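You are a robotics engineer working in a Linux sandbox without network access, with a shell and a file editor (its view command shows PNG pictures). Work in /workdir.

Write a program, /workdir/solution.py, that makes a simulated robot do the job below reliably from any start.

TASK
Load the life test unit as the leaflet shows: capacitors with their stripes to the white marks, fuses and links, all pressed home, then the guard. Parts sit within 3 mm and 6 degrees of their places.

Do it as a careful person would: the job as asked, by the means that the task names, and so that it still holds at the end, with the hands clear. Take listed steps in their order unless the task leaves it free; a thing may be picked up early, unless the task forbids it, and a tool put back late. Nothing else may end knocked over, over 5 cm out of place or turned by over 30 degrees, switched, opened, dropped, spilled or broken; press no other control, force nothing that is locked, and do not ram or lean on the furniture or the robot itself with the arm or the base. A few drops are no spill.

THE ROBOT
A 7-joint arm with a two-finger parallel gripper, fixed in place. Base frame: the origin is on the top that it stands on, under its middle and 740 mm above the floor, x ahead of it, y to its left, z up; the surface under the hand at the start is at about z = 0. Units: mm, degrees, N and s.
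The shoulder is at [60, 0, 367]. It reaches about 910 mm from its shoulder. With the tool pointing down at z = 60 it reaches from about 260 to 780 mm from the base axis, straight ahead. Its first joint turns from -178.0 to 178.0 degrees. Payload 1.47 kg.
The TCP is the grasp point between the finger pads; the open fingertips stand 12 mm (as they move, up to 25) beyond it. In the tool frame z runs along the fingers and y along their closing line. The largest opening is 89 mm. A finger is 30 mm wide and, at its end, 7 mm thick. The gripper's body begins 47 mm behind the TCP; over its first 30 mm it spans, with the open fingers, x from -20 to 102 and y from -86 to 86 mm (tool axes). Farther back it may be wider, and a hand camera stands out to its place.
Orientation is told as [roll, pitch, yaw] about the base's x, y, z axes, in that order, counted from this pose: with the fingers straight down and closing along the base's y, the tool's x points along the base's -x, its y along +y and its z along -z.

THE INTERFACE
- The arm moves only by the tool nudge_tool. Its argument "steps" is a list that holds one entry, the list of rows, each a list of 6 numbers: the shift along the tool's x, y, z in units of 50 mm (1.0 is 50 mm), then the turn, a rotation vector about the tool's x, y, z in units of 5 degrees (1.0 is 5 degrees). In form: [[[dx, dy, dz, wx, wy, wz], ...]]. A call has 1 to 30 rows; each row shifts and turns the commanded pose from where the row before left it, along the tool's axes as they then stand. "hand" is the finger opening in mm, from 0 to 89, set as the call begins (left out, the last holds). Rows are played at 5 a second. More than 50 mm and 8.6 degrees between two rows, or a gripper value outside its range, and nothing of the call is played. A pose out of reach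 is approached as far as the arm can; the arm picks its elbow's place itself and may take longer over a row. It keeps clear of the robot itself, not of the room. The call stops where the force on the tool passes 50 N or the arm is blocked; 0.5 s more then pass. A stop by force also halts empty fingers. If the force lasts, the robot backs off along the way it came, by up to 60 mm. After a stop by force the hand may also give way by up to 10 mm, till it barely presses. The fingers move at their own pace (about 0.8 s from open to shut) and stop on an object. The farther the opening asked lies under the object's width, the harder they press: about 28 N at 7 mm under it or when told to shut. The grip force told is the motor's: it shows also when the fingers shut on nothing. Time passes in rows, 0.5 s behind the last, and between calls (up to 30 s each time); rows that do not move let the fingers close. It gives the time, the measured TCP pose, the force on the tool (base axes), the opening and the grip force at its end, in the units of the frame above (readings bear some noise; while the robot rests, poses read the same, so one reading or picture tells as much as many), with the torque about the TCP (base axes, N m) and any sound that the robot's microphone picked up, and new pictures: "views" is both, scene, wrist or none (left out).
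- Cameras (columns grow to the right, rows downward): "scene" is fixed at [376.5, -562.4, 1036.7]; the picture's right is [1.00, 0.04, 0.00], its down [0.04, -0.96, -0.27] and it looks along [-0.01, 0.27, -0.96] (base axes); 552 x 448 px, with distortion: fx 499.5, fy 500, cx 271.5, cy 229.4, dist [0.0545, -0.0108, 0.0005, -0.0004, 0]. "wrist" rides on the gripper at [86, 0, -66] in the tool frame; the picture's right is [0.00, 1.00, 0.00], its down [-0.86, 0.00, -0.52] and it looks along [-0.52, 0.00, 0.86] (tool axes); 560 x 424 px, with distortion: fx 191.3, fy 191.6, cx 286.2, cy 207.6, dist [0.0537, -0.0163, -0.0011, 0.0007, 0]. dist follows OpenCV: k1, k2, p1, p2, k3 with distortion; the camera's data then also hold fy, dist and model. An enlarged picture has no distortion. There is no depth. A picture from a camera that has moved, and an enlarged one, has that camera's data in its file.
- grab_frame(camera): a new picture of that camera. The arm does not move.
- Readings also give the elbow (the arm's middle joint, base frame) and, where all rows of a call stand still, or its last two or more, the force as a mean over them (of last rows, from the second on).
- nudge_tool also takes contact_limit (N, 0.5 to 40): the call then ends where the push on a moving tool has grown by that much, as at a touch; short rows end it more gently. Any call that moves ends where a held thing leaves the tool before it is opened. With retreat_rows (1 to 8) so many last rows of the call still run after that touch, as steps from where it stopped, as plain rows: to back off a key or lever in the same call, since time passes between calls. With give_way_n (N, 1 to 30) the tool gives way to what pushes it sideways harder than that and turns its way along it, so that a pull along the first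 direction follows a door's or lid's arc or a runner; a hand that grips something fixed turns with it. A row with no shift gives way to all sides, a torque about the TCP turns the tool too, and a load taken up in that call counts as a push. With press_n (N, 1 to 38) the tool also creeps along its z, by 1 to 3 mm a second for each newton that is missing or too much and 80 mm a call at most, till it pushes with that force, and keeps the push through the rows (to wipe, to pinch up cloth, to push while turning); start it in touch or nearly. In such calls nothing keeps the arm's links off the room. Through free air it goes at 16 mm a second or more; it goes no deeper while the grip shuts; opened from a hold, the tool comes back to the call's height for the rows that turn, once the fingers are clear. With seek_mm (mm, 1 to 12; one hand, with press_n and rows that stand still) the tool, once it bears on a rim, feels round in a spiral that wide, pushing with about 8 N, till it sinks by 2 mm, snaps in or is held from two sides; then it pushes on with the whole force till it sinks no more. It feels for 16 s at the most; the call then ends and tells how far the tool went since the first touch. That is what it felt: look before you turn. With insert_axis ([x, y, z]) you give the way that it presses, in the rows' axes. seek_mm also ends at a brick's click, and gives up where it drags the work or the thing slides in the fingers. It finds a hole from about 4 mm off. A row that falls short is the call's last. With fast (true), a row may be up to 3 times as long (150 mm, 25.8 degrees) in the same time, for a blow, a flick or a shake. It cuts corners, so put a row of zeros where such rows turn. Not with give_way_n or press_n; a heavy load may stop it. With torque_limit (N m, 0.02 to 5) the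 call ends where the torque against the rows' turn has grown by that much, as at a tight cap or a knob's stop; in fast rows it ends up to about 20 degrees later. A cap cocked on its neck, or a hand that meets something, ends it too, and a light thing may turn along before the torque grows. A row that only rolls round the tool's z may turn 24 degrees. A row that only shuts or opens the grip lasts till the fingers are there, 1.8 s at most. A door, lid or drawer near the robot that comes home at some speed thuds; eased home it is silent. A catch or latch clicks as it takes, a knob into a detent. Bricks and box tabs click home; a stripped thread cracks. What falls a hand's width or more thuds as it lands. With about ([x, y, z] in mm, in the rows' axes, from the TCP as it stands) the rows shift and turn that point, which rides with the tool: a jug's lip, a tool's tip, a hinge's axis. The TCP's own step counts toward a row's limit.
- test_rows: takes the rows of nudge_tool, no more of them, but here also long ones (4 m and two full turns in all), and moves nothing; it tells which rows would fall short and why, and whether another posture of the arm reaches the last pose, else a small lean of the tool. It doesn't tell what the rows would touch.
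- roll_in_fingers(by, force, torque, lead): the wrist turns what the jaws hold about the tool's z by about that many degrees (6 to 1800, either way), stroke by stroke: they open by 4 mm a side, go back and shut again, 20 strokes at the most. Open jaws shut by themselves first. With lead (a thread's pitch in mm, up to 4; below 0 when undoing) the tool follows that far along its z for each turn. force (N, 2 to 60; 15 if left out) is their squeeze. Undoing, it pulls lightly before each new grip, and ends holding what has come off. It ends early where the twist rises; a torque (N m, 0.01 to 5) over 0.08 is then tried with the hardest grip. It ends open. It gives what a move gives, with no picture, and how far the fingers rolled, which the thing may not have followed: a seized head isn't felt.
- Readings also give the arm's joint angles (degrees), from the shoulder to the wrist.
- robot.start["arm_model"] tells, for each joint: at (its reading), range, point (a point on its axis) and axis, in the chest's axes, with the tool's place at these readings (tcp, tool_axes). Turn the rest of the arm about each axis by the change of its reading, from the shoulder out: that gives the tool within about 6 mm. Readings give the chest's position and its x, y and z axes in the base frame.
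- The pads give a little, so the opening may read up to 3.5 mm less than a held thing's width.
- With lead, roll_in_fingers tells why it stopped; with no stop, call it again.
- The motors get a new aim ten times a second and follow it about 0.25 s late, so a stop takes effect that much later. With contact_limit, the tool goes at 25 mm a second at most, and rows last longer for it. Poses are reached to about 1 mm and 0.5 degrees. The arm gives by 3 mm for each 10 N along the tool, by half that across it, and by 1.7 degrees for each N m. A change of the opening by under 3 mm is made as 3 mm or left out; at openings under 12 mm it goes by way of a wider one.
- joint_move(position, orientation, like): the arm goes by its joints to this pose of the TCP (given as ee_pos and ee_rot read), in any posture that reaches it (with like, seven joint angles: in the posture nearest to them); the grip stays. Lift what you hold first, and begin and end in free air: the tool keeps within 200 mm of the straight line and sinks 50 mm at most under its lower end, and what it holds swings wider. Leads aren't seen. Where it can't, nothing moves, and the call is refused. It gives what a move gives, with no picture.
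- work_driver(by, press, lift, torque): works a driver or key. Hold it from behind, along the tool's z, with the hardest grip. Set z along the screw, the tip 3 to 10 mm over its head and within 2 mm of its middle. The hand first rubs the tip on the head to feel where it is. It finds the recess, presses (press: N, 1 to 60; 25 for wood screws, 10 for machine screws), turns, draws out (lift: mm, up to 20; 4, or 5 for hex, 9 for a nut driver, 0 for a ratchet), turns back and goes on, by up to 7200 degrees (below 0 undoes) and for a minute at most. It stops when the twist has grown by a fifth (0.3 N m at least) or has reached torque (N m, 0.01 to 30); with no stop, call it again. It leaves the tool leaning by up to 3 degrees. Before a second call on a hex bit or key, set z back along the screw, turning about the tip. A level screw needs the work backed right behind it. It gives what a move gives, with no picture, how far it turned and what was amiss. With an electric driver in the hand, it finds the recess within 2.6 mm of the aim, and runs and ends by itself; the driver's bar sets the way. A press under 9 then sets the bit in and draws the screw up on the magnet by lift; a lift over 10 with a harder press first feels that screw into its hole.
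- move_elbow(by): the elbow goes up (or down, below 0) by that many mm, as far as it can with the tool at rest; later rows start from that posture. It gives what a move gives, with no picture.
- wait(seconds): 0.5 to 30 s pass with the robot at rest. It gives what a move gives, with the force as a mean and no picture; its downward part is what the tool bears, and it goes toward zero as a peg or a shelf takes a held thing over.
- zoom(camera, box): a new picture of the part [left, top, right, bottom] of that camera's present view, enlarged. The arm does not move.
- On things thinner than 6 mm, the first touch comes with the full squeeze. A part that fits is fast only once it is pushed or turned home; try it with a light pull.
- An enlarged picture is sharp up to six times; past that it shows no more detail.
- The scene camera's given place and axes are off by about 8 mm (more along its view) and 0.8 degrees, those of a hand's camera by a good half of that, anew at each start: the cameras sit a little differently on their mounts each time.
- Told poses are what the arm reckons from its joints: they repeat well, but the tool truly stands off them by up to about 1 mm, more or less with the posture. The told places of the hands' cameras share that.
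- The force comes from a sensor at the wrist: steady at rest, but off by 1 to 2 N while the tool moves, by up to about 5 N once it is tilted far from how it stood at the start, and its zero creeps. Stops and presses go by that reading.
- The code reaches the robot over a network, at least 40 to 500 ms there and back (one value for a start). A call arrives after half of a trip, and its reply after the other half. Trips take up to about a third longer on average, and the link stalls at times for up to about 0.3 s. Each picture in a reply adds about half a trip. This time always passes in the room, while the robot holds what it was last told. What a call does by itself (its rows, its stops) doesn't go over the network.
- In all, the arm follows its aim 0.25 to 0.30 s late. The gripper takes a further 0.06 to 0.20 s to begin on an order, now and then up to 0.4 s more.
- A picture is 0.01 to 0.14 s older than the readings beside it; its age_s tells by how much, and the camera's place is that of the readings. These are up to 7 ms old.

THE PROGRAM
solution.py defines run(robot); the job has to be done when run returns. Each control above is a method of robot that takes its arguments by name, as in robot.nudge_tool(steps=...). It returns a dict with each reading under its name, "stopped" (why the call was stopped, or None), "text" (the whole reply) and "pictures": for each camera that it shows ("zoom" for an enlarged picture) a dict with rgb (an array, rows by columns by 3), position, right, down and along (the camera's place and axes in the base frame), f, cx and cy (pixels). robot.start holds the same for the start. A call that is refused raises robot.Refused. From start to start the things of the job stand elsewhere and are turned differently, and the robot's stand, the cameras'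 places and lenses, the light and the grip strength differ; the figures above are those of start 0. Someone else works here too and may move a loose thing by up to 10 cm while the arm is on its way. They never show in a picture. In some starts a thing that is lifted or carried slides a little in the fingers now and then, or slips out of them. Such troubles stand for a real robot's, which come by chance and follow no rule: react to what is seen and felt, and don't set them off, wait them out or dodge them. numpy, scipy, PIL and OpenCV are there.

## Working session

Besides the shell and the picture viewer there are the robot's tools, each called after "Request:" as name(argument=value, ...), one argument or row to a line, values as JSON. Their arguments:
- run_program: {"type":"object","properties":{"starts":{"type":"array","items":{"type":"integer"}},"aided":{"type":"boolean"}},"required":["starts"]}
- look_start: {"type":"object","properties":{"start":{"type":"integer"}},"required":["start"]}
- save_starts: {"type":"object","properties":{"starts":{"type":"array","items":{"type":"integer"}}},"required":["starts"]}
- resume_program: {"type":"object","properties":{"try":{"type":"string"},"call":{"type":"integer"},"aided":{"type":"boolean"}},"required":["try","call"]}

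Start 0 reads:
time: 0.0
ee_pos: [461.0, -44.3, 278.8]
ee_rot: [0.0, 0.0, 0.1]
ft_force: [0.0, 0.0, 0.0]
wrist_torque: [0.0, 0.0, 0.0]
width: 88.7
grasp_force: 0.1
joint angles: [-93.8, -51.0, 73.5, 131.2, 50.3, 75.6, 134.2]
elbow: [124.9, 215.0, 563.1]
chest position: [0.1, 0.0, 367.2]
chest axes: [[1.0, 0.0004, 0.0], [-0.0004, 1.0, 0.0], [0.0, 0.0, 1.0]]
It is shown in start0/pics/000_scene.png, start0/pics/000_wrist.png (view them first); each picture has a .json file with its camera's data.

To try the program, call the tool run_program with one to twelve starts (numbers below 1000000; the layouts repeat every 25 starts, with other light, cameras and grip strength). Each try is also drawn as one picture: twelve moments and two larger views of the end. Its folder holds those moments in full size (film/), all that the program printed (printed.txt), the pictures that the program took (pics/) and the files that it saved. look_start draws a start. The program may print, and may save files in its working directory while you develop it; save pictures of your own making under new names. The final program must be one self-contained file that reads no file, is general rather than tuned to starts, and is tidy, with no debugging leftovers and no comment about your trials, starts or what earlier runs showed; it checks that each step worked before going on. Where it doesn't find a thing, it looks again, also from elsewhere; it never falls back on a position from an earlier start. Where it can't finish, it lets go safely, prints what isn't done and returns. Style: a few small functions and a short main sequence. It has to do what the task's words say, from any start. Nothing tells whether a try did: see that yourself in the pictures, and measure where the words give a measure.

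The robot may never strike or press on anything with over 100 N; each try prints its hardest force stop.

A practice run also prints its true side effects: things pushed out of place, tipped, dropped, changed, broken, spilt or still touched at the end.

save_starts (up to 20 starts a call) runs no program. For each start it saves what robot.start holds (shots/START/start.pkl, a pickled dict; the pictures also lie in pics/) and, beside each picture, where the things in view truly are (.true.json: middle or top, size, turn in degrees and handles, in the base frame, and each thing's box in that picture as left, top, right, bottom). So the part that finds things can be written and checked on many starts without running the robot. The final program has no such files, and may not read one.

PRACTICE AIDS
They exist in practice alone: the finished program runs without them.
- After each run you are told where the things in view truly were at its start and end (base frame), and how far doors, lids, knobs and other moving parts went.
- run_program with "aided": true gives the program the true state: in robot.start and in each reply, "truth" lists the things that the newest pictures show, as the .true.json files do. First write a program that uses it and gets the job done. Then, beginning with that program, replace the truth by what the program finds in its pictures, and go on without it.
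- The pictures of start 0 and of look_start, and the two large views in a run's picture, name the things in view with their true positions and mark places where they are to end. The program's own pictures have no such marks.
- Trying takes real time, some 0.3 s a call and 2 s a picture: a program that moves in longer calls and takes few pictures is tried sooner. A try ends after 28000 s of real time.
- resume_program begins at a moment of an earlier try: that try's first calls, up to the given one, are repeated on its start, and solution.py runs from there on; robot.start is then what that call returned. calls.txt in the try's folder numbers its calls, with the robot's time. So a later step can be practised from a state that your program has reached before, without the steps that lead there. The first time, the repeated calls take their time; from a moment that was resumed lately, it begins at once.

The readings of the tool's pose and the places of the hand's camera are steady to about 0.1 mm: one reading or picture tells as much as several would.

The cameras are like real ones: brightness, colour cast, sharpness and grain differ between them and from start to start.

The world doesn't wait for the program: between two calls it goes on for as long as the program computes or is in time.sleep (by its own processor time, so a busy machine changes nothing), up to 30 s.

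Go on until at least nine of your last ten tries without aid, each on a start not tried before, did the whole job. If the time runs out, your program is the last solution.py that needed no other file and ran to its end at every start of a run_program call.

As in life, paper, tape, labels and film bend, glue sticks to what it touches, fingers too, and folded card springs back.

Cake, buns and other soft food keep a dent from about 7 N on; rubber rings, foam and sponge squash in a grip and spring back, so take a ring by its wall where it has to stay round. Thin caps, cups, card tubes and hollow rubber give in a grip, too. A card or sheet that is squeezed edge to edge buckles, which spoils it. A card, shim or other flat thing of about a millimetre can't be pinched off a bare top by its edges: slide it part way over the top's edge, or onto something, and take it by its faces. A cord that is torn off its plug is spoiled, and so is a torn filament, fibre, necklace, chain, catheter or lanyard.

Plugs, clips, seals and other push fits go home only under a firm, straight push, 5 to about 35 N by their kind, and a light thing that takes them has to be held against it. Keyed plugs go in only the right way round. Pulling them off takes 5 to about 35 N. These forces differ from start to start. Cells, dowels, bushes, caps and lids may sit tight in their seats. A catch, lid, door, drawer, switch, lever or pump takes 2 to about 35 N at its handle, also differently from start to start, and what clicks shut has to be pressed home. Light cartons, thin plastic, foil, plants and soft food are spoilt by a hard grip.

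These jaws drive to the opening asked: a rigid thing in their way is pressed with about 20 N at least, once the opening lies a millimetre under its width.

```bash
cd /workdir; ls -laR . | head -50; cat start0/pics/*.json
```

```text
.:
total 16
drwxr-xr-x  4 agent agent 4096 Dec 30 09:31 .
drwxr-xr-x 22 root  root  4096 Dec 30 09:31 ..
drwxr-xr-x  2 agent agent 4096 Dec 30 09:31 pics
drwxr-xr-x  3 agent agent 4096 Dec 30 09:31 start0

./pics:
total 8
drwxr-xr-x 2 agent agent 4096 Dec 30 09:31 .
drwxr-xr-x 4 agent agent 4096 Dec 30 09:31 ..

./start0:
total 12
drwxr-xr-x 3 agent agent 4096 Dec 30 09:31 .
drwxr-xr-x 4 agent agent 4096 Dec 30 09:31 ..
drwxr-xr-x 2 agent agent 4096 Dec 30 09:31 pics

./start0/pics:
total 868
drwxr-xr-x 2 agent agent   4096 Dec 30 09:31 .
drwxr-xr-x 3 agent agent   4096 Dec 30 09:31 ..
-rw-r--r-- 1 agent agent    275 Jan  1  1970 000_scene.json
-rw-r--r-- 1 agent agent 460463 Jan  1  1970 000_scene.png
-rw-r--r-- 1 agent agent    271 Jan  1  1970 000_wrist.json
-rw-r--r-- 1 agent agent 406521 Jan  1  1970 000_wrist.png
{"position": [376.5, -562.4, 1036.7], "right": [0.9993, 0.0367, 0.0], "down": [0.0353, -0.9621, -0.2704], "along": [-0.0099, 0.2702, -0.9627], "f": 499.5, "cx": 271.5, "cy": 229.4, "fy": 500.0, "dist": [0.0545, -0.0108, 0.0005, -0.0004, 0], "model": "radial", "age_s": 0.035}{"position": [374.2, -44.3, 344.2], "right": [-0.0045, 1.0, -0.001], "down": [0.8563, 0.0043, 0.5164], "along": [0.5164, 0.0015, -0.8563], "f": 191.3, "cx": 286.2, "cy": 207.6, "fy": 191.6, "dist": [0.0537, -0.0163, -0.0011, 0.0007, 0], "model": "radial", "age_s": 0.038}
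```

View /workdir/start0/pics/000_scene.png

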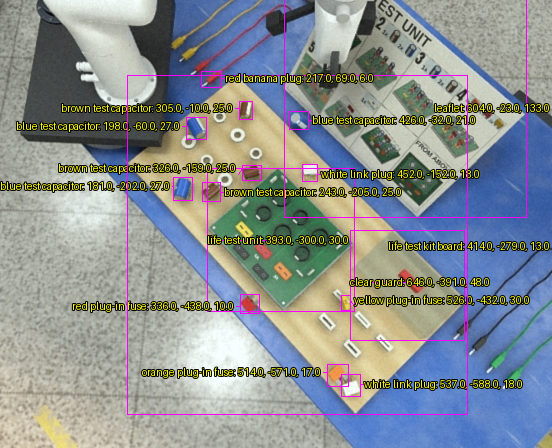

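View /workdir/start0/pics/000_wrist.png

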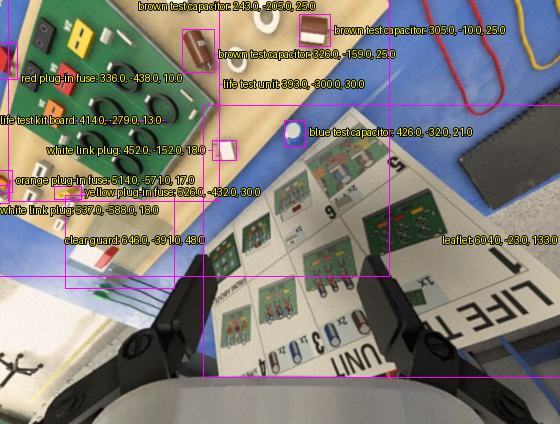

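Request:
save_starts(
  starts=[0,1,2,3,4,5,6,7,8,9,10,11,12],
)

```text
shots/0: start.pkl, pics/000_scene.true.json, pics/000_wrist.true.json
shots/1: start.pkl, pics/000_scene.true.json, pics/000_wrist.true.json
shots/2: start.pkl, pics/000_scene.true.json, pics/000_wrist.true.json
shots/3: start.pkl, pics/000_scene.true.json, pics/000_wrist.true.json
shots/4: start.pkl, pics/000_scene.true.json, pics/000_wrist.true.json
shots/5: start.pkl, pics/000_scene.true.json, pics/000_wrist.true.json
shots/6: start.pkl, pics/000_scene.true.json, pics/000_wrist.true.json
shots/7: start.pkl, pics/000_scene.true.json, pics/000_wrist.true.json
shots/8: start.pkl, pics/000_scene.true.json, pics/000_wrist.true.json
shots/9: start.pkl, pics/000_scene.true.json, pics/000_wrist.true.json
shots/10: start.pkl, pics/000_scene.true.json, pics/000_wrist.true.json
shots/11: start.pkl, pics/000_scene.true.json, pics/000_wrist.true.json
shots/12: start.pkl, pics/000_scene.true.json, pics/000_wrist.true.json
```

Request:
look_start(
  start=1,
)

```text
time: 0.0
ee_pos: [370.2, -256.4, 273.6]
ee_rot: [0.0, 0.0, 0.0]
ft_force: [0.0, 0.0, 0.0]
wrist_torque: [0.0, 0.0, 0.0]
width: 88.8
grasp_force: 0.0
joint angles: [-46.9, -9.0, 7.2, 136.0, 1.4, 52.9, 139.3]
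elbow: [69.0, 0.1, 664.9]
chest position: [0.0, 0.0, 366.9]
chest axes: [[1.0, 0.0, 0.0], [0.0, 1.0, 0.0], [0.0, 0.0, 1.0]]
pictures: runs/002_start1/pics/000_scene.png, runs/002_start1/pics/000_wrist.png
```

```bash
cd /workdir; ls -R shots/0 runs; cat shots/0/pics/000_scene.true.json; echo; python3 -c "
import pickle
d=pickle.load(open('shots/0/start.pkl','rb'))
for k,v in d.items():
    if k!='pictures': print(k,v)
    else:
        for c,p in v.items(): print(c,{a:(b if a!='rgb' else b.shape) for a,b in p.items()})
"; nproc; free -g; python3 -V; pip list 2>/dev/null
```

```text
runs:
002_start1

runs/002_start1:
pics

runs/002_start1/pics:
000_scene.json
000_scene.png
000_wrist.json
000_wrist.png

shots/0:
pics
start.pkl

shots/0/pics:
000_scene.json
000_scene.png
000_scene.true.json
000_wrist.json
000_wrist.png
000_wrist.true.json
{"time_s": 0.0, "things": [{"name": "life test unit", "centre": [393.0, -300.0, 30.0], "size": [230.0, 200.0, 35.0], "yaw": -45.0, "tilt": 0, "foot_top_z": [12.0, 47.0], "box": [207, 168, 354, 311]}, {"name": "clear guard", "centre": [646.0, -391.0, 48.0], "size": [190.0, 108.0, 72.0], "yaw": -45.0, "tilt": 0, "foot_top_z": [12.0, 84.0], "box": [350, 230, 464, 340]}, {"name": "blue test capacitor", "centre": [181.0, -202.0, 27.0], "size": [30.0, 30.0, 46.0], "yaw": -11.0, "tilt": 90, "foot_top_z": [8.0, 46.0], "box": [173, 177, 192, 200]}, {"name": "brown test capacitor", "centre": [326.0, -159.0, 25.0], "size": [25.0, 25.0, 38.0], "yaw": -70.0, "tilt": 90, "foot_top_z": [9.0, 40.0], "box": [242, 165, 261, 180]}, {"name": "blue test capacitor", "centre": [426.0, -32.0, 21.0], "size": [30.0, 30.0, 46.0], "yaw": 34.0, "tilt": 26, "foot_top_z": [-7.0, 50.0], "box": [289, 111, 308, 129]}, {"name": "brown test capacitor", "centre": [243.0, -205.0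, 25.0], "size": [25.0, 25.0, 38.0], "yaw": -45.0, "tilt": 90, "foot_top_z": [7.0, 42.0], "box": [202, 182, 220, 201]}, {"name": "blue test capacitor", "centre": [198.0, -60.0, 27.0], "size": [30.0, 30.0, 46.0], "yaw": -148.0, "tilt": 90, "foot_top_z": [6.0, 48.0], "box": [186, 117, 206, 139]}, {"name": "brown test capacitor", "centre": [305.0, -10.0, 25.0], "size": [25.0, 25.0, 38.0], "yaw": 174.0, "tilt": 90, "foot_top_z": [7.0, 42.0], "box": [239, 101, 252, 119]}, {"name": "yellow plug-in fuse", "centre": [526.0, -432.0, 30.0], "size": [29.0, 9.0, 32.0], "yaw": 107.0, "tilt": 0, "foot_top_z": [14.0, 46.0], "box": [341, 295, 350, 310]}, {"name": "red plug-in fuse", "centre": [336.0, -438.0, 10.0], "size": [29.0, 9.0, 32.0], "yaw": -47.0, "tilt": 111, "foot_top_z": [0.0, 20.0], "box": [240, 294, 259, 313]}, {"name": "orange plug-in fuse", "centre": [514.0, -571.0, 17.0], "size": [29.0, 9.0, 32.0], "yaw": -137.0, "tilt": 90, "foot_top_z": [12.0, 21.0], "box": [327, 364, 348, 386]}, {"name": "white link plug", "centre": [452.0, -152.0, 18.0], "size": [30.0, 11.0, 34.0], "yaw": -175.0, "tilt": 90, "foot_top_z": [12.0, 23.0], "box": [302, 164, 317, 181]}, {"name": "white link plug", "centre": [537.0, -588.0, 18.0], "size": [30.0, 11.0, 34.0], "yaw": 21.0, "tilt": 90, "foot_top_z": [12.0, 23.0], "box": [341, 374, 360, 396]}, {"name": "leaflet", "centre": [604.0, -23.0, 133.0], "size": [420.0, 193.0, 265.0], "yaw": -45.0, "tilt": 0, "foot_top_z": [0.0, 265.0], "box": [284, -3, 526, 217]}, {"name": "life test kit board", "centre": [414.0, -279.0, 13.0], "size": [700.0, 320.0, 25.0], "yaw": -45.0, "tilt": 0, "foot_top_z": [0.0, 25.0], "box": [127, 75, 467, 414]}, {"name": "red banana plug", "centre": [217.0, 69.0, 6.0], "size": [12.0, 12.0, 46.0], "yaw": -45.0, "tilt": 90, "foot_top_z":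 [0.0, 12.0], "box": [201, 71, 221, 87]}]}
stopped None
text time: 0.0
ee_pos: [461.0, -44.3, 278.8]
ee_rot: [0.0, 0.0, 0.1]
ft_force: [0.0, 0.0, 0.0]
wrist_torque: [0.0, 0.0, 0.0]
width: 88.7
grasp_force: 0.1
joint angles: [-93.8, -51.0, 73.5, 131.2, 50.3, 75.6, 134.2]
elbow: [124.9, 215.0, 563.1]
chest position: [0.1, 0.0, 367.2]
chest axes: [[1.0, 0.0004, 0.0], [-0.0004, 1.0, 0.0], [0.0, 0.0, 1.0]]
time 0.0
ee_pos [461.0, -44.3, 278.8]
ee_rot [0.0, 0.0, 0.1]
ft_force [0.0, 0.0, 0.0]
wrist_torque [0.0, 0.0, 0.0]
width 88.7
grasp_force 0.1
joint angles [-93.8, -51.0, 73.5, 131.2, 50.3, 75.6, 134.2]
elbow [124.9, 215.0, 563.1]
chest position [0.1, 0.0, 367.2]
chest axes [[1.0, 0.0004, 0.0], [-0.0004, 1.0, 0.0], [0.0, 0.0, 1.0]]
scene {'position': array([ 376.5, -562.4, 1036.7]), 'right': array([0.9993, 0.0367, 0.    ]), 'down': array([ 0.0353, -0.9621, -0.2704]), 'along': array([-0.0099,  0.2702, -0.9627]), 'f': 499.5, 'cx': 271.5, 'cy': 229.4, 'fy': 500.0, 'dist': array([ 0.0545, -0.0108,  0.0005, -0.0004,  0.    ]), 'model': 'radial', 'age_s': 0.035, 'rgb': (448, 552, 3)}
wrist {'position': array([374.2, -44.3, 344.2]), 'right': array([-0.0045,  1.    , -0.001 ]), 'down': array([0.8563, 0.0043, 0.5164]), 'along': array([ 0.5164,  0.0015, -0.8563]), 'f': 191.3, 'cx': 286.2, 'cy': 207.6, 'fy': 191.6, 'dist': array([ 0.0537, -0.0163, -0.0011,  0.0007,  0.    ]), 'model': 'radial', 'age_s': 0.038, 'rgb': (424, 560, 3)}
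arm_model {'at': [-93.83, -51.04, 73.48, 131.22, 50.28, 75.63, 134.18], 'range': [[-175.0, 175.0], [-116.0, 118.0], [-175.0, 175.0], [-3.0, 181.0], [-175.0, 175.0], [-95.0, 178.0], [-175.0, 175.0]], 'point': [[60.0, 0.0, 0.0], [60.0, 0.0, 0.0], [75.2, 227.3, 184.3], [124.8, 214.6, 195.9], [407.7, 9.9, 158.9], [407.7, 9.9, 158.9], [460.8, -44.5, 61.9]], 'axis': [[0.0, 0.0, 1.0], [0.9978, -0.0667, 0.0], [0.0519, 0.7759, 0.6288], [0.3239, 0.5825, -0.7455], [0.6764, -0.6935, -0.248], [0.7158, 0.6983, -0.0005], [-0.0002, -0.0005, -1.0]], 'slides': [False, False, False, False, False, False, False], 'tcp': [460.7, -44.6, -87.9], 'tool_axes': [[-1.0, -0.0019, 0.0002], [-0.0019, 1.0, -0.0005], [-0.0002, -0.0005, -1.0]]}
2
               total        used        free      shared  buff/cache   available
Mem:               3           0           3           0           0           3
Swap:              0           0           0
Python 3.13.15
```

View /workdir/runs/002_start1/pics/000_scene.png

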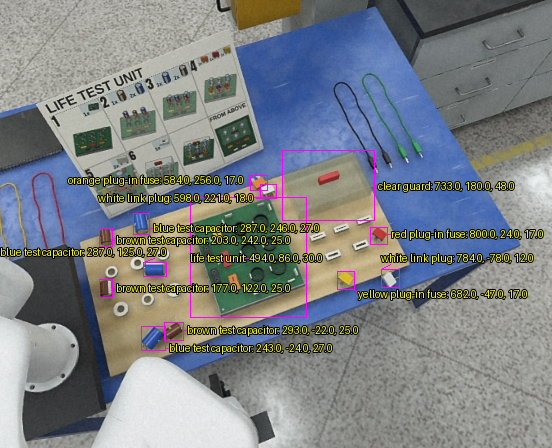

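View /workdir/runs/002_start1/pics/000_wrist.png

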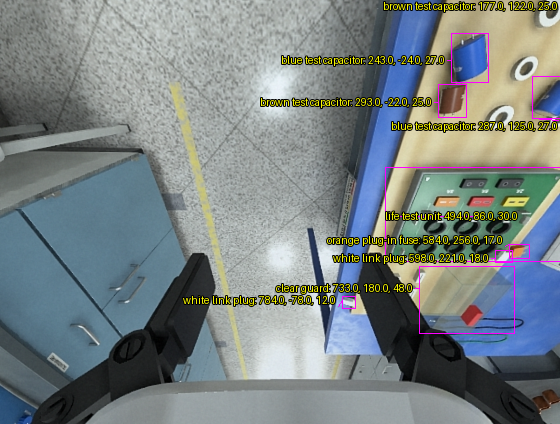

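```bash
cd /workdir; mkdir -p dev; cat > dev/mont.py <<'E'
import pickle,sys,numpy as np,cv2
ims=[]
for s in range(12):
    d=pickle.load(open(f'shots/{s}/start.pkl','rb'))
    ims.append(d['pictures']['scene']['rgb'][:,:,::-1])
    p=d['pictures']['scene']; print(s,d['ee_pos'],d['ee_rot'],p['position'],p['right'],p['along'],p['f'],ims[-1].shape, d['pictures']['wrist']['f'])
for k in range(2):
    m=np.vstack([np.hstack(ims[k*6+r*3:k*6+r*3+3]) for r in range(2)])
    cv2.imwrite(f'dev/m{k}.png',m)
E
python3 dev/mont.py; python3 - <<'E'
import json
for s in range(13):
    t=json.load(open(f'/workdir/shots/{s}/pics/000_scene.true.json'))
    print(s)
    for x in t['things']: print('   ',x['name'],x['centre'],x['size'],x['yaw'],x['tilt'],x['foot_top_z'], {k:v for k,v in x.items() if k not in('name','centre','size','yaw','tilt','foot_top_z','box')})
E
```

```text
0 [461.0, -44.3, 278.8] [0.0, 0.0, 0.1] [ 376.5 -562.4 1036.7] [0.9993 0.0367 0.    ] [-0.0099  0.2702 -0.9627] 499.5 (448, 552, 3) 191.3
1 [370.2, -256.4, 273.6] [0.0, 0.0, 0.0] [ 427.8 -246.7 1015.9] [ 0.935  -0.3548  0.    ] [ 0.1304  0.3437 -0.93  ] 450.0 (448, 552, 3) 191.3
2 [462.7, -38.3, 354.4] [0.0, 0.0, 0.0] [ 232.  -520.7  981.9] [ 0.7933 -0.6088  0.    ] [ 0.1715  0.2235 -0.9595] 538.0 (448, 552, 3) 191.3
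3 [342.6, 373.7, 330.3] [0.0, 0.0, 0.0] [ 472.2 -263.5  964.1] [ 0.9969 -0.0785  0.    ] [ 0.0261  0.3315 -0.9431] 474.0 (448, 552, 3) 191.3
4 [401.4, 230.2, 338.8] [0.0, 0.0, 0.4] [ 302.7 -178.8  998.8] [ 0.7765 -0.6302  0.    ] [ 0.1931  0.2379 -0.9519] 415.2 (448, 552, 3) 191.3
5 [318.5, 244.0, 276.1] [0.0, 0.0, 0.0] [1472.9 -289.9  826.4] [0.3159 0.9488 0.    ] [-0.7683  0.2558 -0.5868] 600.3 (448, 552, 3) 191.3
6 [430.5, -229.7, 361.4] [-0.1, 0.0, 0.0] [ 617.6 -223.6  967.7] [0.9532 0.3024 0.    ] [-0.0855  0.2695 -0.9592] 421.1 (448, 552, 3) 191.3
7 [245.9, -357.4, 357.8] [0.0, 0.0, 0.1] [ 772.8  -69.7 1000.8] [-0.7254  0.6883  0.    ] [-0.2565 -0.2703 -0.928 ] 465.3 (448, 552, 3) 191.3
8 [478.1, 238.2, 265.2] [0.0, 0.0, 0.0] [ 420.4 -316.  1006.6] [ 0.9863 -0.1647  0.    ] [ 0.0582  0.3487 -0.9354] 504.9 (448, 552, 3) 191.3
9 [399.1, 26.3, 368.1] [-0.1, -0.1, 0.0] [ 185.2 -465.4  991.6] [ 0.6713 -0.7412  0.    ] [ 0.2204  0.1997 -0.9547] 593.3 (448, 552, 3) 191.3
10 [461.9, 24.4, 309.7] [0.0, 0.0, 0.0] [1166.2  -38.3  655.5] [0.195  0.9808 0.    ] [-0.75    0.1491 -0.6444] 489.1 (448, 552, 3) 191.3
11 [116.2, -518.7, 272.5] [0.0, 0.0, 0.0] [-307.1 -319.8  760.3] [ 0.0746 -0.9972  0.    ] [ 0.7216  0.054  -0.6902] 599.5 (448, 552, 3) 191.3
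0
    life test unit [393.0, -300.0, 30.0] [230.0, 200.0, 35.0] -45.0 0 [12.0, 47.0] {}
    clear guard [646.0, -391.0, 48.0] [190.0, 108.0, 72.0] -45.0 0 [12.0, 84.0] {}
    blue test capacitor [181.0, -202.0, 27.0] [30.0, 30.0, 46.0] -11.0 90 [8.0, 46.0] {}
    brown test capacitor [326.0, -159.0, 25.0] [25.0, 25.0, 38.0] -70.0 90 [9.0, 40.0] {}
    blue test capacitor [426.0, -32.0, 21.0] [30.0, 30.0, 46.0] 34.0 26 [-7.0, 50.0] {}
    brown test capacitor [243.0, -205.0, 25.0] [25.0, 25.0, 38.0] -45.0 90 [7.0, 42.0] {}
    blue test capacitor [198.0, -60.0, 27.0] [30.0, 30.0, 46.0] -148.0 90 [6.0, 48.0] {}
    brown test capacitor [305.0, -10.0, 25.0] [25.0, 25.0, 38.0] 174.0 90 [7.0, 42.0] {}
    yellow plug-in fuse [526.0, -432.0, 30.0] [29.0, 9.0, 32.0] 107.0 0 [14.0, 46.0] {}
    red plug-in fuse [336.0, -438.0, 10.0] [29.0, 9.0, 32.0] -47.0 111 [0.0, 20.0] {}
    orange plug-in fuse [514.0, -571.0, 17.0] [29.0, 9.0, 32.0] -137.0 90 [12.0, 21.0] {}
    white link plug [452.0, -152.0, 18.0] [30.0, 11.0, 34.0] -175.0 90 [12.0, 23.0] {}
    white link plug [537.0, -588.0, 18.0] [30.0, 11.0, 34.0] 21.0 90 [12.0, 23.0] {}
    leaflet [604.0, -23.0, 133.0] [420.0, 193.0, 265.0] -45.0 0 [0.0, 265.0] {}
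    life test kit board [414.0, -279.0, 13.0] [700.0, 320.0, 25.0] -45.0 0 [0.0, 25.0] {}
    red banana plug [217.0, 69.0, 6.0] [12.0, 12.0, 46.0] -45.0 90 [0.0, 12.0] {}
1
    life test unit [494.0, 86.0, 30.0] [230.0, 200.0, 35.0] -90.0 0 [12.0, 47.0] {}
    clear guard [733.0, 180.0, 48.0] [190.0, 108.0, 72.0] 0.0 0 [12.0, 84.0] {}
    blue test capacitor [243.0, -24.0, 27.0] [30.0, 30.0, 46.0] -58.0 90 [8.0, 46.0] {}
    brown test capacitor [203.0, 242.0, 25.0] [25.0, 25.0, 38.0] -6.0 90 [11.0, 38.0] {}
    blue test capacitor [287.0, 246.0, 27.0] [30.0, 30.0, 46.0] -1.0 89 [9.0, 45.0] {}
    brown test capacitor [177.0, 122.0, 25.0] [25.0, 25.0, 38.0] 170.0 90 [7.0, 42.0] {}
    blue test capacitor [287.0, 125.0, 27.0] [30.0, 30.0, 46.0] -110.0 90 [6.0, 48.0] {}
    brown test capacitor [293.0, -22.0, 25.0] [25.0, 25.0, 38.0] -76.0 90 [8.0, 41.0] {}
    yellow plug-in fuse [682.0, -47.0, 17.0] [29.0, 9.0, 32.0] 122.0 90 [12.0, 21.0] {}
    red plug-in fuse [800.0, 24.0, 17.0] [29.0, 9.0, 32.0] 120.0 90 [12.0, 21.0] {}
    orange plug-in fuse [584.0, 256.0, 17.0] [29.0, 9.0, 32.0] 14.0 90 [12.0, 21.0] {}
    white link plug [598.0, 221.0, 18.0] [30.0, 11.0, 34.0] -179.0 90 [12.0, 23.0] {}
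    white link plug [784.0, -78.0, 12.0] [30.0, 11.0, 34.0] -72.0 90 [0.0, 24.0] {}
2
    life test unit [393.0, -300.0, 30.0] [230.0, 200.0, 35.0] -45.0 0 [12.0, 47.0] {}
    clear guard [646.0, -391.0, 48.0] [190.0, 108.0, 72.0] -45.0 0 [12.0, 84.0] {}
    blue test capacitor [129.0, -171.0, 27.0] [30.0, 30.0, 46.0] -65.0 90 [9.0, 45.0] {}
    brown test capacitor [373.0, -112.0, 25.0] [25.0, 25.0, 38.0] -57.0 90 [11.0, 38.0] {}
    blue test capacitor [331.0, -154.0, 27.0] [30.0, 30.0, 46.0] 36.0 90 [7.0, 47.0] {}
    brown test capacitor [371.0, -49.0, 25.0] [25.0, 25.0, 38.0] -103.0 90 [8.0, 41.0] {}
    blue test capacitor [259.0, 23.0, 27.0] [30.0, 30.0, 46.0] -161.0 90 [6.0, 48.0] {}
    brown test capacitor [310.0, -20.0, 25.0] [25.0, 25.0, 38.0] 8.0 90 [9.0, 40.0] {}
    yellow plug-in fuse [261.0, -371.0, 11.0] [29.0, 9.0, 32.0] 45.0 90 [0.0, 21.0] {}
    red plug-in fuse [537.0, -480.0, 17.0] [29.0, 9.0, 32.0] -83.0 90 [12.0, 21.0] {}
    orange plug-in fuse [331.0, -445.0, 16.0] [29.0, 9.0, 32.0] -39.0 180 [0.0, 32.0] {}
    white link plug [481.0, -202.0, 18.0] [30.0, 11.0, 34.0] 152.0 90 [12.0, 23.0] {}
    white link plug [439.0, -520.0, 18.0] [30.0, 11.0, 34.0] -131.0 90 [12.0, 23.0] {}
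    leaflet [665.0, -51.0, 133.0] [420.0, 193.0, 265.0] -55.0 0 [0.0, 265.0] {}
    life test kit board [414.0, -279.0, 13.0] [700.0, 320.0, 25.0] -45.0 0 [0.0, 25.0] {}
    red banana plug [217.0, 69.0, 6.0] [12.0, 12.0, 46.0] -45.0 90 [0.0, 12.0] {}
3
    life test unit [490.0, 65.0, 30.0] [230.0, 200.0, 35.0] 0.0 0 [12.0, 47.0] {}
    clear guard [733.0, 180.0, 48.0] [190.0, 108.0, 72.0] 0.0 0 [12.0, 84.0] {}
    blue test capacitor [221.0, 171.0, 27.0] [30.0, 30.0, 46.0] 10.0 90 [10.0, 44.0] {}
    brown test capacitor [395.0, 294.0, 12.0] [25.0, 25.0, 38.0] 62.0 90 [-2.0, 27.0] {}
    blue test capacitor [373.0, 199.0, 27.0] [30.0, 30.0, 46.0] 67.0 90 [10.0, 44.0] {}
    brown test capacitor [175.0, 9.0, 25.0] [25.0, 25.0, 38.0] -8.0 90 [8.0, 41.0] {}
    blue test capacitor [286.0, 2.0, 27.0] [30.0, 30.0, 46.0] 99.0 90 [8.0, 46.0] {}
    brown test capacitor [172.0, 112.0, 25.0] [25.0, 25.0, 38.0] 88.0 90 [7.0, 42.0] {}
    yellow plug-in fuse [681.0, 277.0, 5.0] [29.0, 9.0, 32.0] 4.0 90 [0.0, 9.0] {}
    red plug-in fuse [710.0, 34.0, 17.0] [29.0, 9.0, 32.0] -47.0 90 [12.0, 21.0] {}
    orange plug-in fuse [480.0, -72.0, 10.0] [29.0, 9.0, 32.0] -2.0 111 [0.0, 20.0] {}
    white link plug [555.0, 241.0, 18.0] [30.0, 11.0, 34.0] -172.0 90 [12.0, 23.0] {}
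    white link plug [660.0, -71.0, 15.0] [30.0, 11.0, 34.0] 0.0 127 [0.0, 29.0] {}
    leaflet [532.0, 428.0, 133.0] [420.0, 193.0, 265.0] 4.0 0 [0.0, 265.0] {}Traceback (most recent call last):
  File "<stdin>", line 5, in <module>
KeyError: 'size'
```

View /workdir/dev/m0.png

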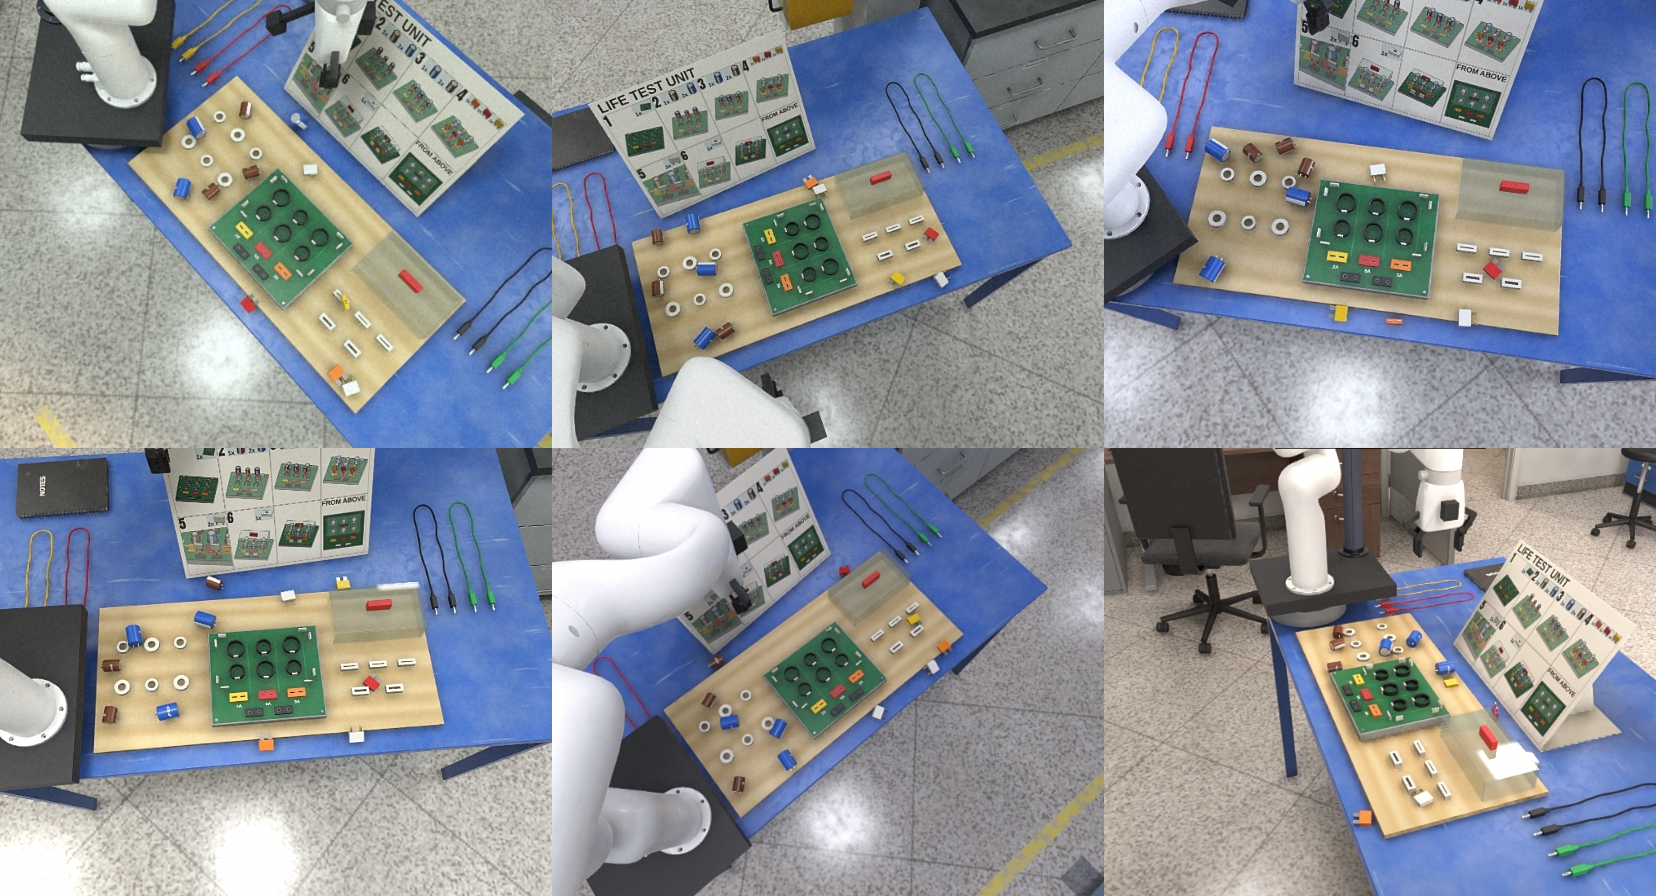

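View /workdir/dev/m1.png

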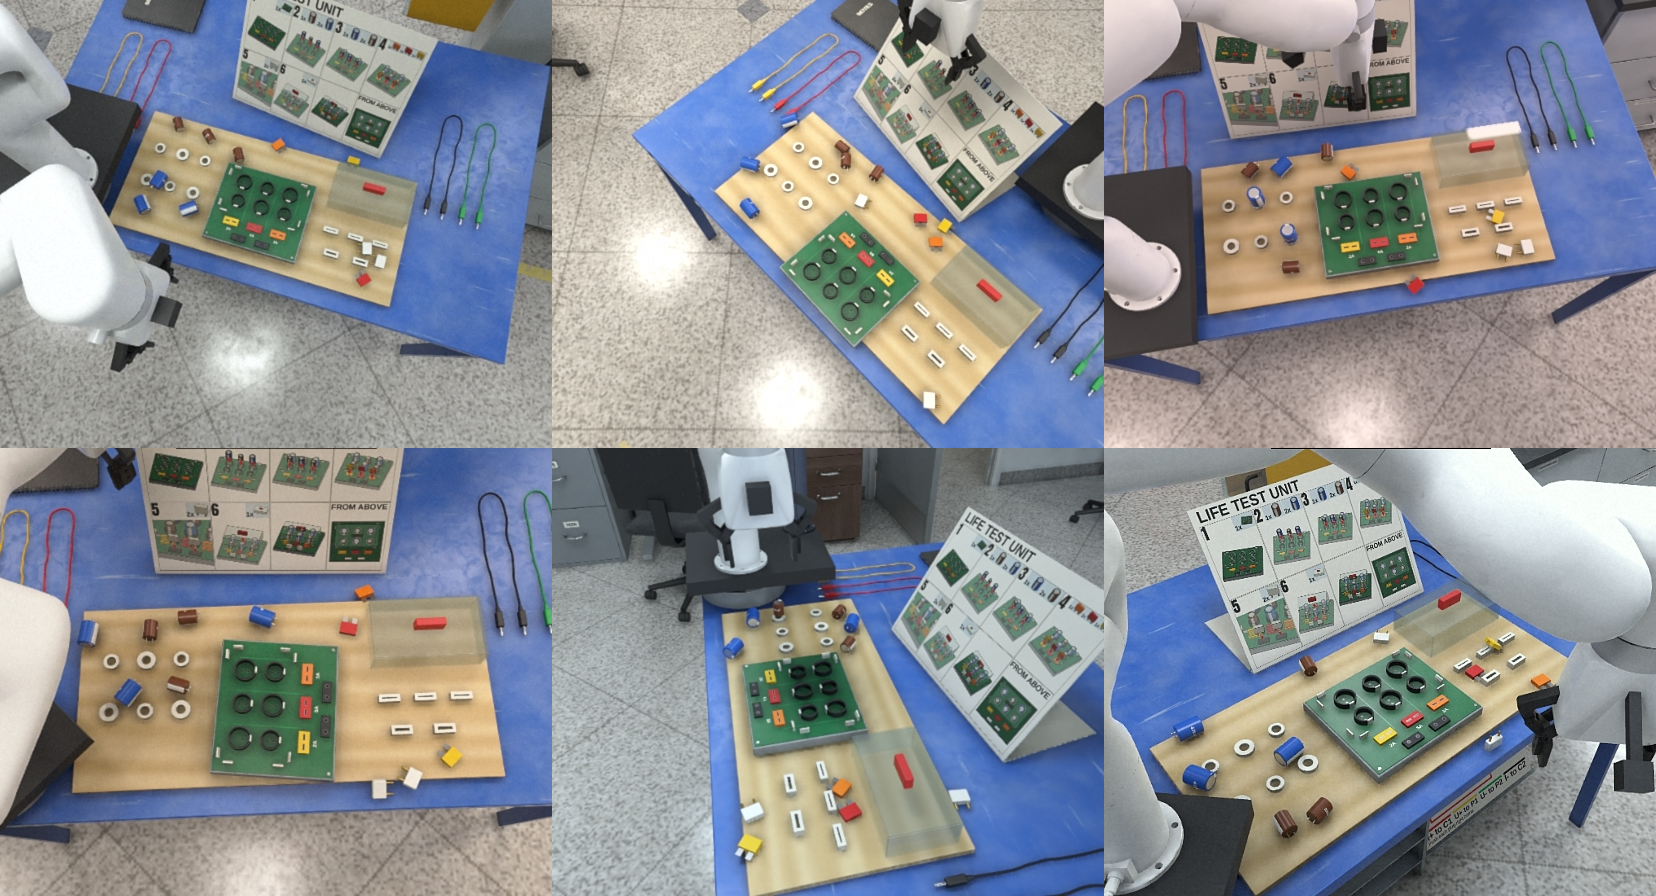

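Request:
save_starts(
  starts=[13,14,15,16,17,18,19,20,21,22,23,24,25,26,50],
)

```text
shots/13: start.pkl, pics/000_scene.true.json, pics/000_wrist.true.json
shots/14: start.pkl, pics/000_scene.true.json, pics/000_wrist.true.json
shots/15: start.pkl, pics/000_scene.true.json, pics/000_wrist.true.json
shots/16: start.pkl, pics/000_scene.true.json, pics/000_wrist.true.json
shots/17: start.pkl, pics/000_scene.true.json, pics/000_wrist.true.json
shots/18: start.pkl, pics/000_scene.true.json, pics/000_wrist.true.json
shots/19: start.pkl, pics/000_scene.true.json, pics/000_wrist.true.json
shots/20: start.pkl, pics/000_scene.true.json, pics/000_wrist.true.json
shots/21: start.pkl, pics/000_scene.true.json, pics/000_wrist.true.json
shots/22: start.pkl, pics/000_scene.true.json, pics/000_wrist.true.json
shots/23: start.pkl, pics/000_scene.true.json, pics/000_wrist.true.json
shots/24: start.pkl, pics/000_scene.true.json, pics/000_wrist.true.json
shots/25: start.pkl, pics/000_scene.true.json, pics/000_wrist.true.json
shots/26: start.pkl, pics/000_scene.true.json, pics/000_wrist.true.json
shots/50: start.pkl, pics/000_scene.true.json, pics/000_wrist.true.json
```

```bash
cd /workdir; python3 - <<'E'
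import json
t=json.load(open(f'/workdir/shots/3/pics/000_scene.true.json'))
for x in t['things'][13:]: print(x)
for s in list(range(27))+[50]:
    t=json.load(open(f'/workdir/shots/{s}/pics/000_scene.true.json'))
    o=[]
    for x in t['things']:
        n=x['name']
        if 'size' not in x: continue
        c=[int(v) for v in x['centre']]
        if n in('life test unit','clear guard','leaflet','life test kit board'):
            o.append(f"{n.split()[-1]}{c[:2]}y{int(x['yaw'])}")
    print(s,' '.join(o))
    o=[]
    for x in t['things']:
        n=x['name']
        if 'size' not in x: continue
        c=[int(v) for v in x['centre']]
        if 'capacitor' in n or 'fuse' in n or 'link' in n:
            o.append(f"{n.split()[0][:3]}z{c[2]}t{x['tilt']}r{int((c[0]**2+c[1]**2)**.5)}")
    print('     ',' '.join(o))
E
```

```text
{'name': 'leaflet', 'centre': [532.0, 428.0, 133.0], 'size': [420.0, 193.0, 265.0], 'yaw': 4.0, 'tilt': 0, 'foot_top_z': [0.0, 265.0], 'box': [157, -1, 375, 131]}
{'name': 'red test lead', 'centre': [85.0, 356.0, 3.0], 'corners': [[100.0, 467.0, 2.0], [70.0, 467.0, 2.0], [65.0, 233.0, 6.0], [105.0, 233.0, 6.0]], 'top_z': 6.0, 'box': [64, 79, 91, 161]}
0 unit[393, -300]y-45 guard[646, -391]y-45 leaflet[604, -23]y-45 board[414, -279]y-45
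      bluz27t90r271 broz25t90r362 bluz21t26r427 broz25t90r317 bluz27t90r206 broz25t90r305 yelz30t0r680 redz10t111r552 oraz17t90r768 whiz18t90r476 whiz18t90r796
1 unit[494, 86]y-90 guard[733, 180]y0
      bluz27t90r244 broz25t90r315 bluz27t89r378 broz25t90r214 bluz27t90r313 broz25t90r293 yelz17t90r683 redz17t90r800 oraz17t90r637 whiz18t90r637 whiz12t90r787
2 unit[393, -300]y-45 guard[646, -391]y-45 leaflet[665, -51]y-55 board[414, -279]y-45
      bluz27t90r214 broz25t90r389 bluz27t90r365 broz25t90r374 bluz27t90r260 broz25t90r310 yelz11t90r453 redz17t90r720 oraz16t180r554 whiz18t90r521 whiz18t90r680
3 unit[490, 65]y0 guard[733, 180]y0 leaflet[532, 428]y4
      bluz27t90r279 broz12t90r492 bluz27t90r422 broz25t90r175 bluz27t90r286 broz25t90r205 yelz5t90r735 redz17t90r710 oraz10t111r485 whiz18t90r605 whiz15t127r663
4 unit[490, 65]y0 guard[733, 180]y0 leaflet[514, 412]y5 board[490, 95]y0
      bluz27t90r274 broz13t90r412 bluz27t90r331 broz25t90r313 bluz27t90r300 broz25t90r179 yelz17t90r768 redz9t69r778 oraz17t90r777 whiz10t71r546 whiz12t90r717
5 unit[490, 65]y0 guard[733, 180]y0 leaflet[524, 400]y-1 board[490, 95]y0
      bluz27t90r358 broz25t90r346 bluz27t90r488 broz25t90r250 bluz27t90r329 broz25t90r201 yelz17t90r526 redz16t180r663 oraz5t90r791 whiz11t110r796 whiz18t90r785
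6 unit[490, 65]y0 guard[733, 180]y0
      bluz27t90r210 broz25t90r437 bluz27t90r324 broz25t90r317 bluz27t90r234 broz25t90r374 yelz10t110r723 redz17t90r765 oraz17t90r543 whiz18t90r789 whiz18t90r753
7 unit[537, -242]y-91 guard[370, -17]y90 leaflet[130, -349]y80 board[455, -260]y90
      bluz27t91r782 broz25t90r488 bluz21t108r717 broz24t90r574 bluz27t90r777 broz25t90r561 yelz17t90r343 redz17t90r395 oraz17t90r381 whiz18t90r517 whiz18t90r600
8 unit[490, 65]y0 guard[733, 180]y0 leaflet[419, 417]y-1 board[490, 95]y0
      bluz27t90r388 broz24t89r483 bluz37t0r321 broz25t90r307 bluz37t0r299 broz25t90r338 yelz17t90r741 redz14t114r550 oraz17t90r497 whiz18t90r781 whiz18t90r736
9 unit[378, -294]y39 guard[646, -391]y-45 leaflet[632, -44]y-47
      bluz27t90r259 broz25t90r402 bluz27t90r511 broz25t90r330 bluz27t90r249 broz25t90r332 yelz17t90r753 redz17t90r642 oraz9t108r697 whiz18t90r687 whiz12t90r645
10 unit[490, 65]y0 guard[733, 180]y0 board[490, 95]y0
      bluz27t90r193 broz25t90r393 bluz27t90r305 broz33t0r196 bluz27t90r351 broz25t90r297 yelz17t90r774 redz17t90r749 oraz17t90r703 whiz6t90r802 whiz18t90r712
11 unit[393, -300]y-45 guard[646, -391]y-45
      bluz27t90r320 broz24t91r500 bluz27t90r312 broz25t90r225 bluz27t90r220 broz25t90r273 yelz23t58r754 redz17t90r672 oraz17t90r747 whiz18t90r646 whiz17t180r582
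12 unit[384, -310]y138 guard[646, -391]y-45 leaflet[637, -62]y-43 board[414, -279]y-45
      bluz27t90r283 broz25t90r552 bluz27t90r355 broz25t90r223 bluz27t90r199 broz25t90r364 yelz17t90r597 redz17t90r616 oraz17t90r562 whiz18t90r677 whiz11t109r735
13 unit[393, -300]y-45 guard[646, -391]y-45 board[414, -279]y-45
      bluz27t90r196 broz12t90r166 bluz27t90r439 broz25t90r289 bluz27t90r245 broz25t90r332 yelz9t108r535 redz17t90r796 oraz17t90r730 whiz18t90r668 whiz18t90r587
14 unit[513, 96]y84 guard[733, 180]y0 board[490, 95]y0
      bluz27t90r222 broz25t90r377 bluz27t91r340 broz24t90r329 bluz27t90r315 broz25t90r236 yelz17t90r798 redz17t90r688 oraz10t90r553 whiz12t90r645 whiz18t90r745
15 unit[479, 26]y-99 guard[733, 180]y0 board[490, 95]y0 leaflet[488, 439]y-2
      bluz27t90r157 broz25t90r384 bluz27t91r616 broz25t90r306 bluz27t90r246 broz25t90r314 yelz17t90r803 redz17t90r699 oraz17t90r538 whiz18t90r513 whiz10t72r748
16 unit[529, 7]y179 guard[287, -180]y-179 leaflet[517, -439]y-173
      bluz27t90r789 broz24t90r875 bluz27t90r544 broz25t90r829 bluz27t90r843 broz25t90r695 yelz17t90r224 redz17t90r270 oraz17t90r472 whiz6t90r346 whiz18t90r319
17 unit[490, 65]y0 guard[733, 180]y0 leaflet[399, 416]y-6
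      bluz27t90r330 broz13t90r422 bluz27t90r601 broz25t90r269 bluz27t90r294 broz25t90r244 yelz17t90r784 redz17t90r793 oraz17t90r661 whiz18t90r535 whiz18t90r753
18 unit[490, 65]y0 guard[733, 180]y0 board[490, 95]y0 leaflet[433, 410]y-3
      bluz27t90r274 broz24t90r386 bluz27t90r554 broz24t90r326 bluz27t90r292 broz25t90r185 yelz17t90r717 redz17t90r795 oraz11t81r540 whiz18t90r768 whiz18t90r717
19 unit[476, -287]y-175 guard[370, -17]y90 board[455, -260]y90
      bluz27t90r747 broz24t89r541 bluz27t91r673 broz25t90r714 bluz27t90r710 broz24t91r773 yelz17t90r598 redz5t90r272 oraz17t90r626 whiz18t90r458 whiz18t90r580
20 unit[393, -300]y-45 guard[646, -391]y-45 board[414, -279]y-45
      bluz27t90r305 broz24t90r388 bluz27t90r517 broz25t90r379 bluz27t90r197 broz25t90r285 yelz17t90r713 redz17t90r799 oraz17t90r772 whiz18t90r595 whiz11t110r614
21 unit[490, 65]y0 guard[733, 180]y0 leaflet[570, 430]y-5
      bluz27t90r230 broz24t91r402 bluz27t90r343 broz25t90r289 bluz27t90r290 broz25t90r332 yelz17t90r536 redz10t109r531 oraz17t90r703 whiz18t90r772 whiz18t90r653
22 unit[393, -300]y-45 guard[646, -391]y-45 board[414, -279]y-45
      bluz27t90r328 broz25t90r579 bluz15t90r256 broz25t90r359 bluz27t90r234 broz25t90r265 yelz11t90r489 redz10t111r592 oraz17t90r799 whiz18t90r688 whiz18t90r773
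23 unit[393, -300]y-45 guard[646, -391]y-45 leaflet[700, -91]y-30 board[414, -279]y-45
      bluz27t90r298 broz25t90r496 bluz27t90r335 broz24t90r295 bluz27t90r179 broz25t90r304 yelz29t0r728 redz17t90r693 oraz17t90r628 whiz18t90r574 whiz18t90r651
24 unit[393, -300]y-45 guard[646, -391]y-45 leaflet[718, -121]y-39
      bluz27t91r368 broz19t180r176 bluz27t89r165 broz25t90r217 bluz27t90r291 broz25t90r205 yelz17t90r785 redz17t90r718 oraz17t90r709 whiz18t90r532 whiz18t90r614
25 unit[393, -300]y-45 guard[646, -391]y-45 board[414, -279]y-45
      bluz27t90r271 broz25t90r362 bluz21t26r427 broz25t90r317 bluz27t90r206 broz25t90r305 yelz30t0r680 redz10t111r552 oraz17t90r768 whiz18t90r476 whiz18t90r796
26 unit[494, 86]y-90 guard[733, 180]y0 board[490, 95]y0
      bluz27t90r244 broz25t90r315 bluz27t89r378 broz25t90r214 bluz27t90r313 broz25t90r293 yelz17t90r683 redz17t90r800 oraz17t90r637 whiz18t90r637 whiz12t90r787
50 unit[393, -300]y-45 guard[646, -391]y-45 leaflet[604, -23]y-45 board[414, -279]y-45
      bluz27t90r271 broz25t90r362 bluz21t26r427 broz25t90r317 bluz27t90r206 broz25t90r305 yelz30t0r680 redz10t111r552 oraz17t90r768 whiz18t90r476 whiz18t90r796
```

```bash
cd /workdir; cat > solution.py <<'E'
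import numpy as np, pickle
from scipy.spatial.transform import Rotation as Rot
R0=np.diag([-1.,1,-1])
def run(robot):
    T={t['name']:t for t in robot.start['truth']['things']} if isinstance(robot.start.get('truth'),dict) else None
    print(robot.start.get('truth'))
    r=robot.zoom(camera='scene',box=[180,-0,400,178])
    print(r['text']); print({k:(v if k!='rgb' else v.shape) for k,v in r['pictures']['zoom'].items()})
    robot.zoom(camera='scene',box=[200,170,330,280])
    robot.zoom(camera='scene',box=[90,140,220,280])
    r=robot.joint_move(position=[520,65,170],orientation=[0,0,0]); print(r['text'])
    r=robot.grab_frame(camera='wrist'); print(r['text'])
    r=robot.zoom(camera='wrist',box=[180,40,400,206])
    print(r['text']); print({k:(v if k!='rgb' else v.shape) for k,v in r['pictures']['zoom'].items()})
    r=robot.joint_move(position=[530,200,260],orientation=[0,0,90]); print(r['text'])
    r=robot.grab_frame(camera='wrist')
    r=robot.zoom(camera='wrist',box=[140,120,430,340])
    r=robot.grab_frame(camera='scene')
E
```

```text
(no output)
```

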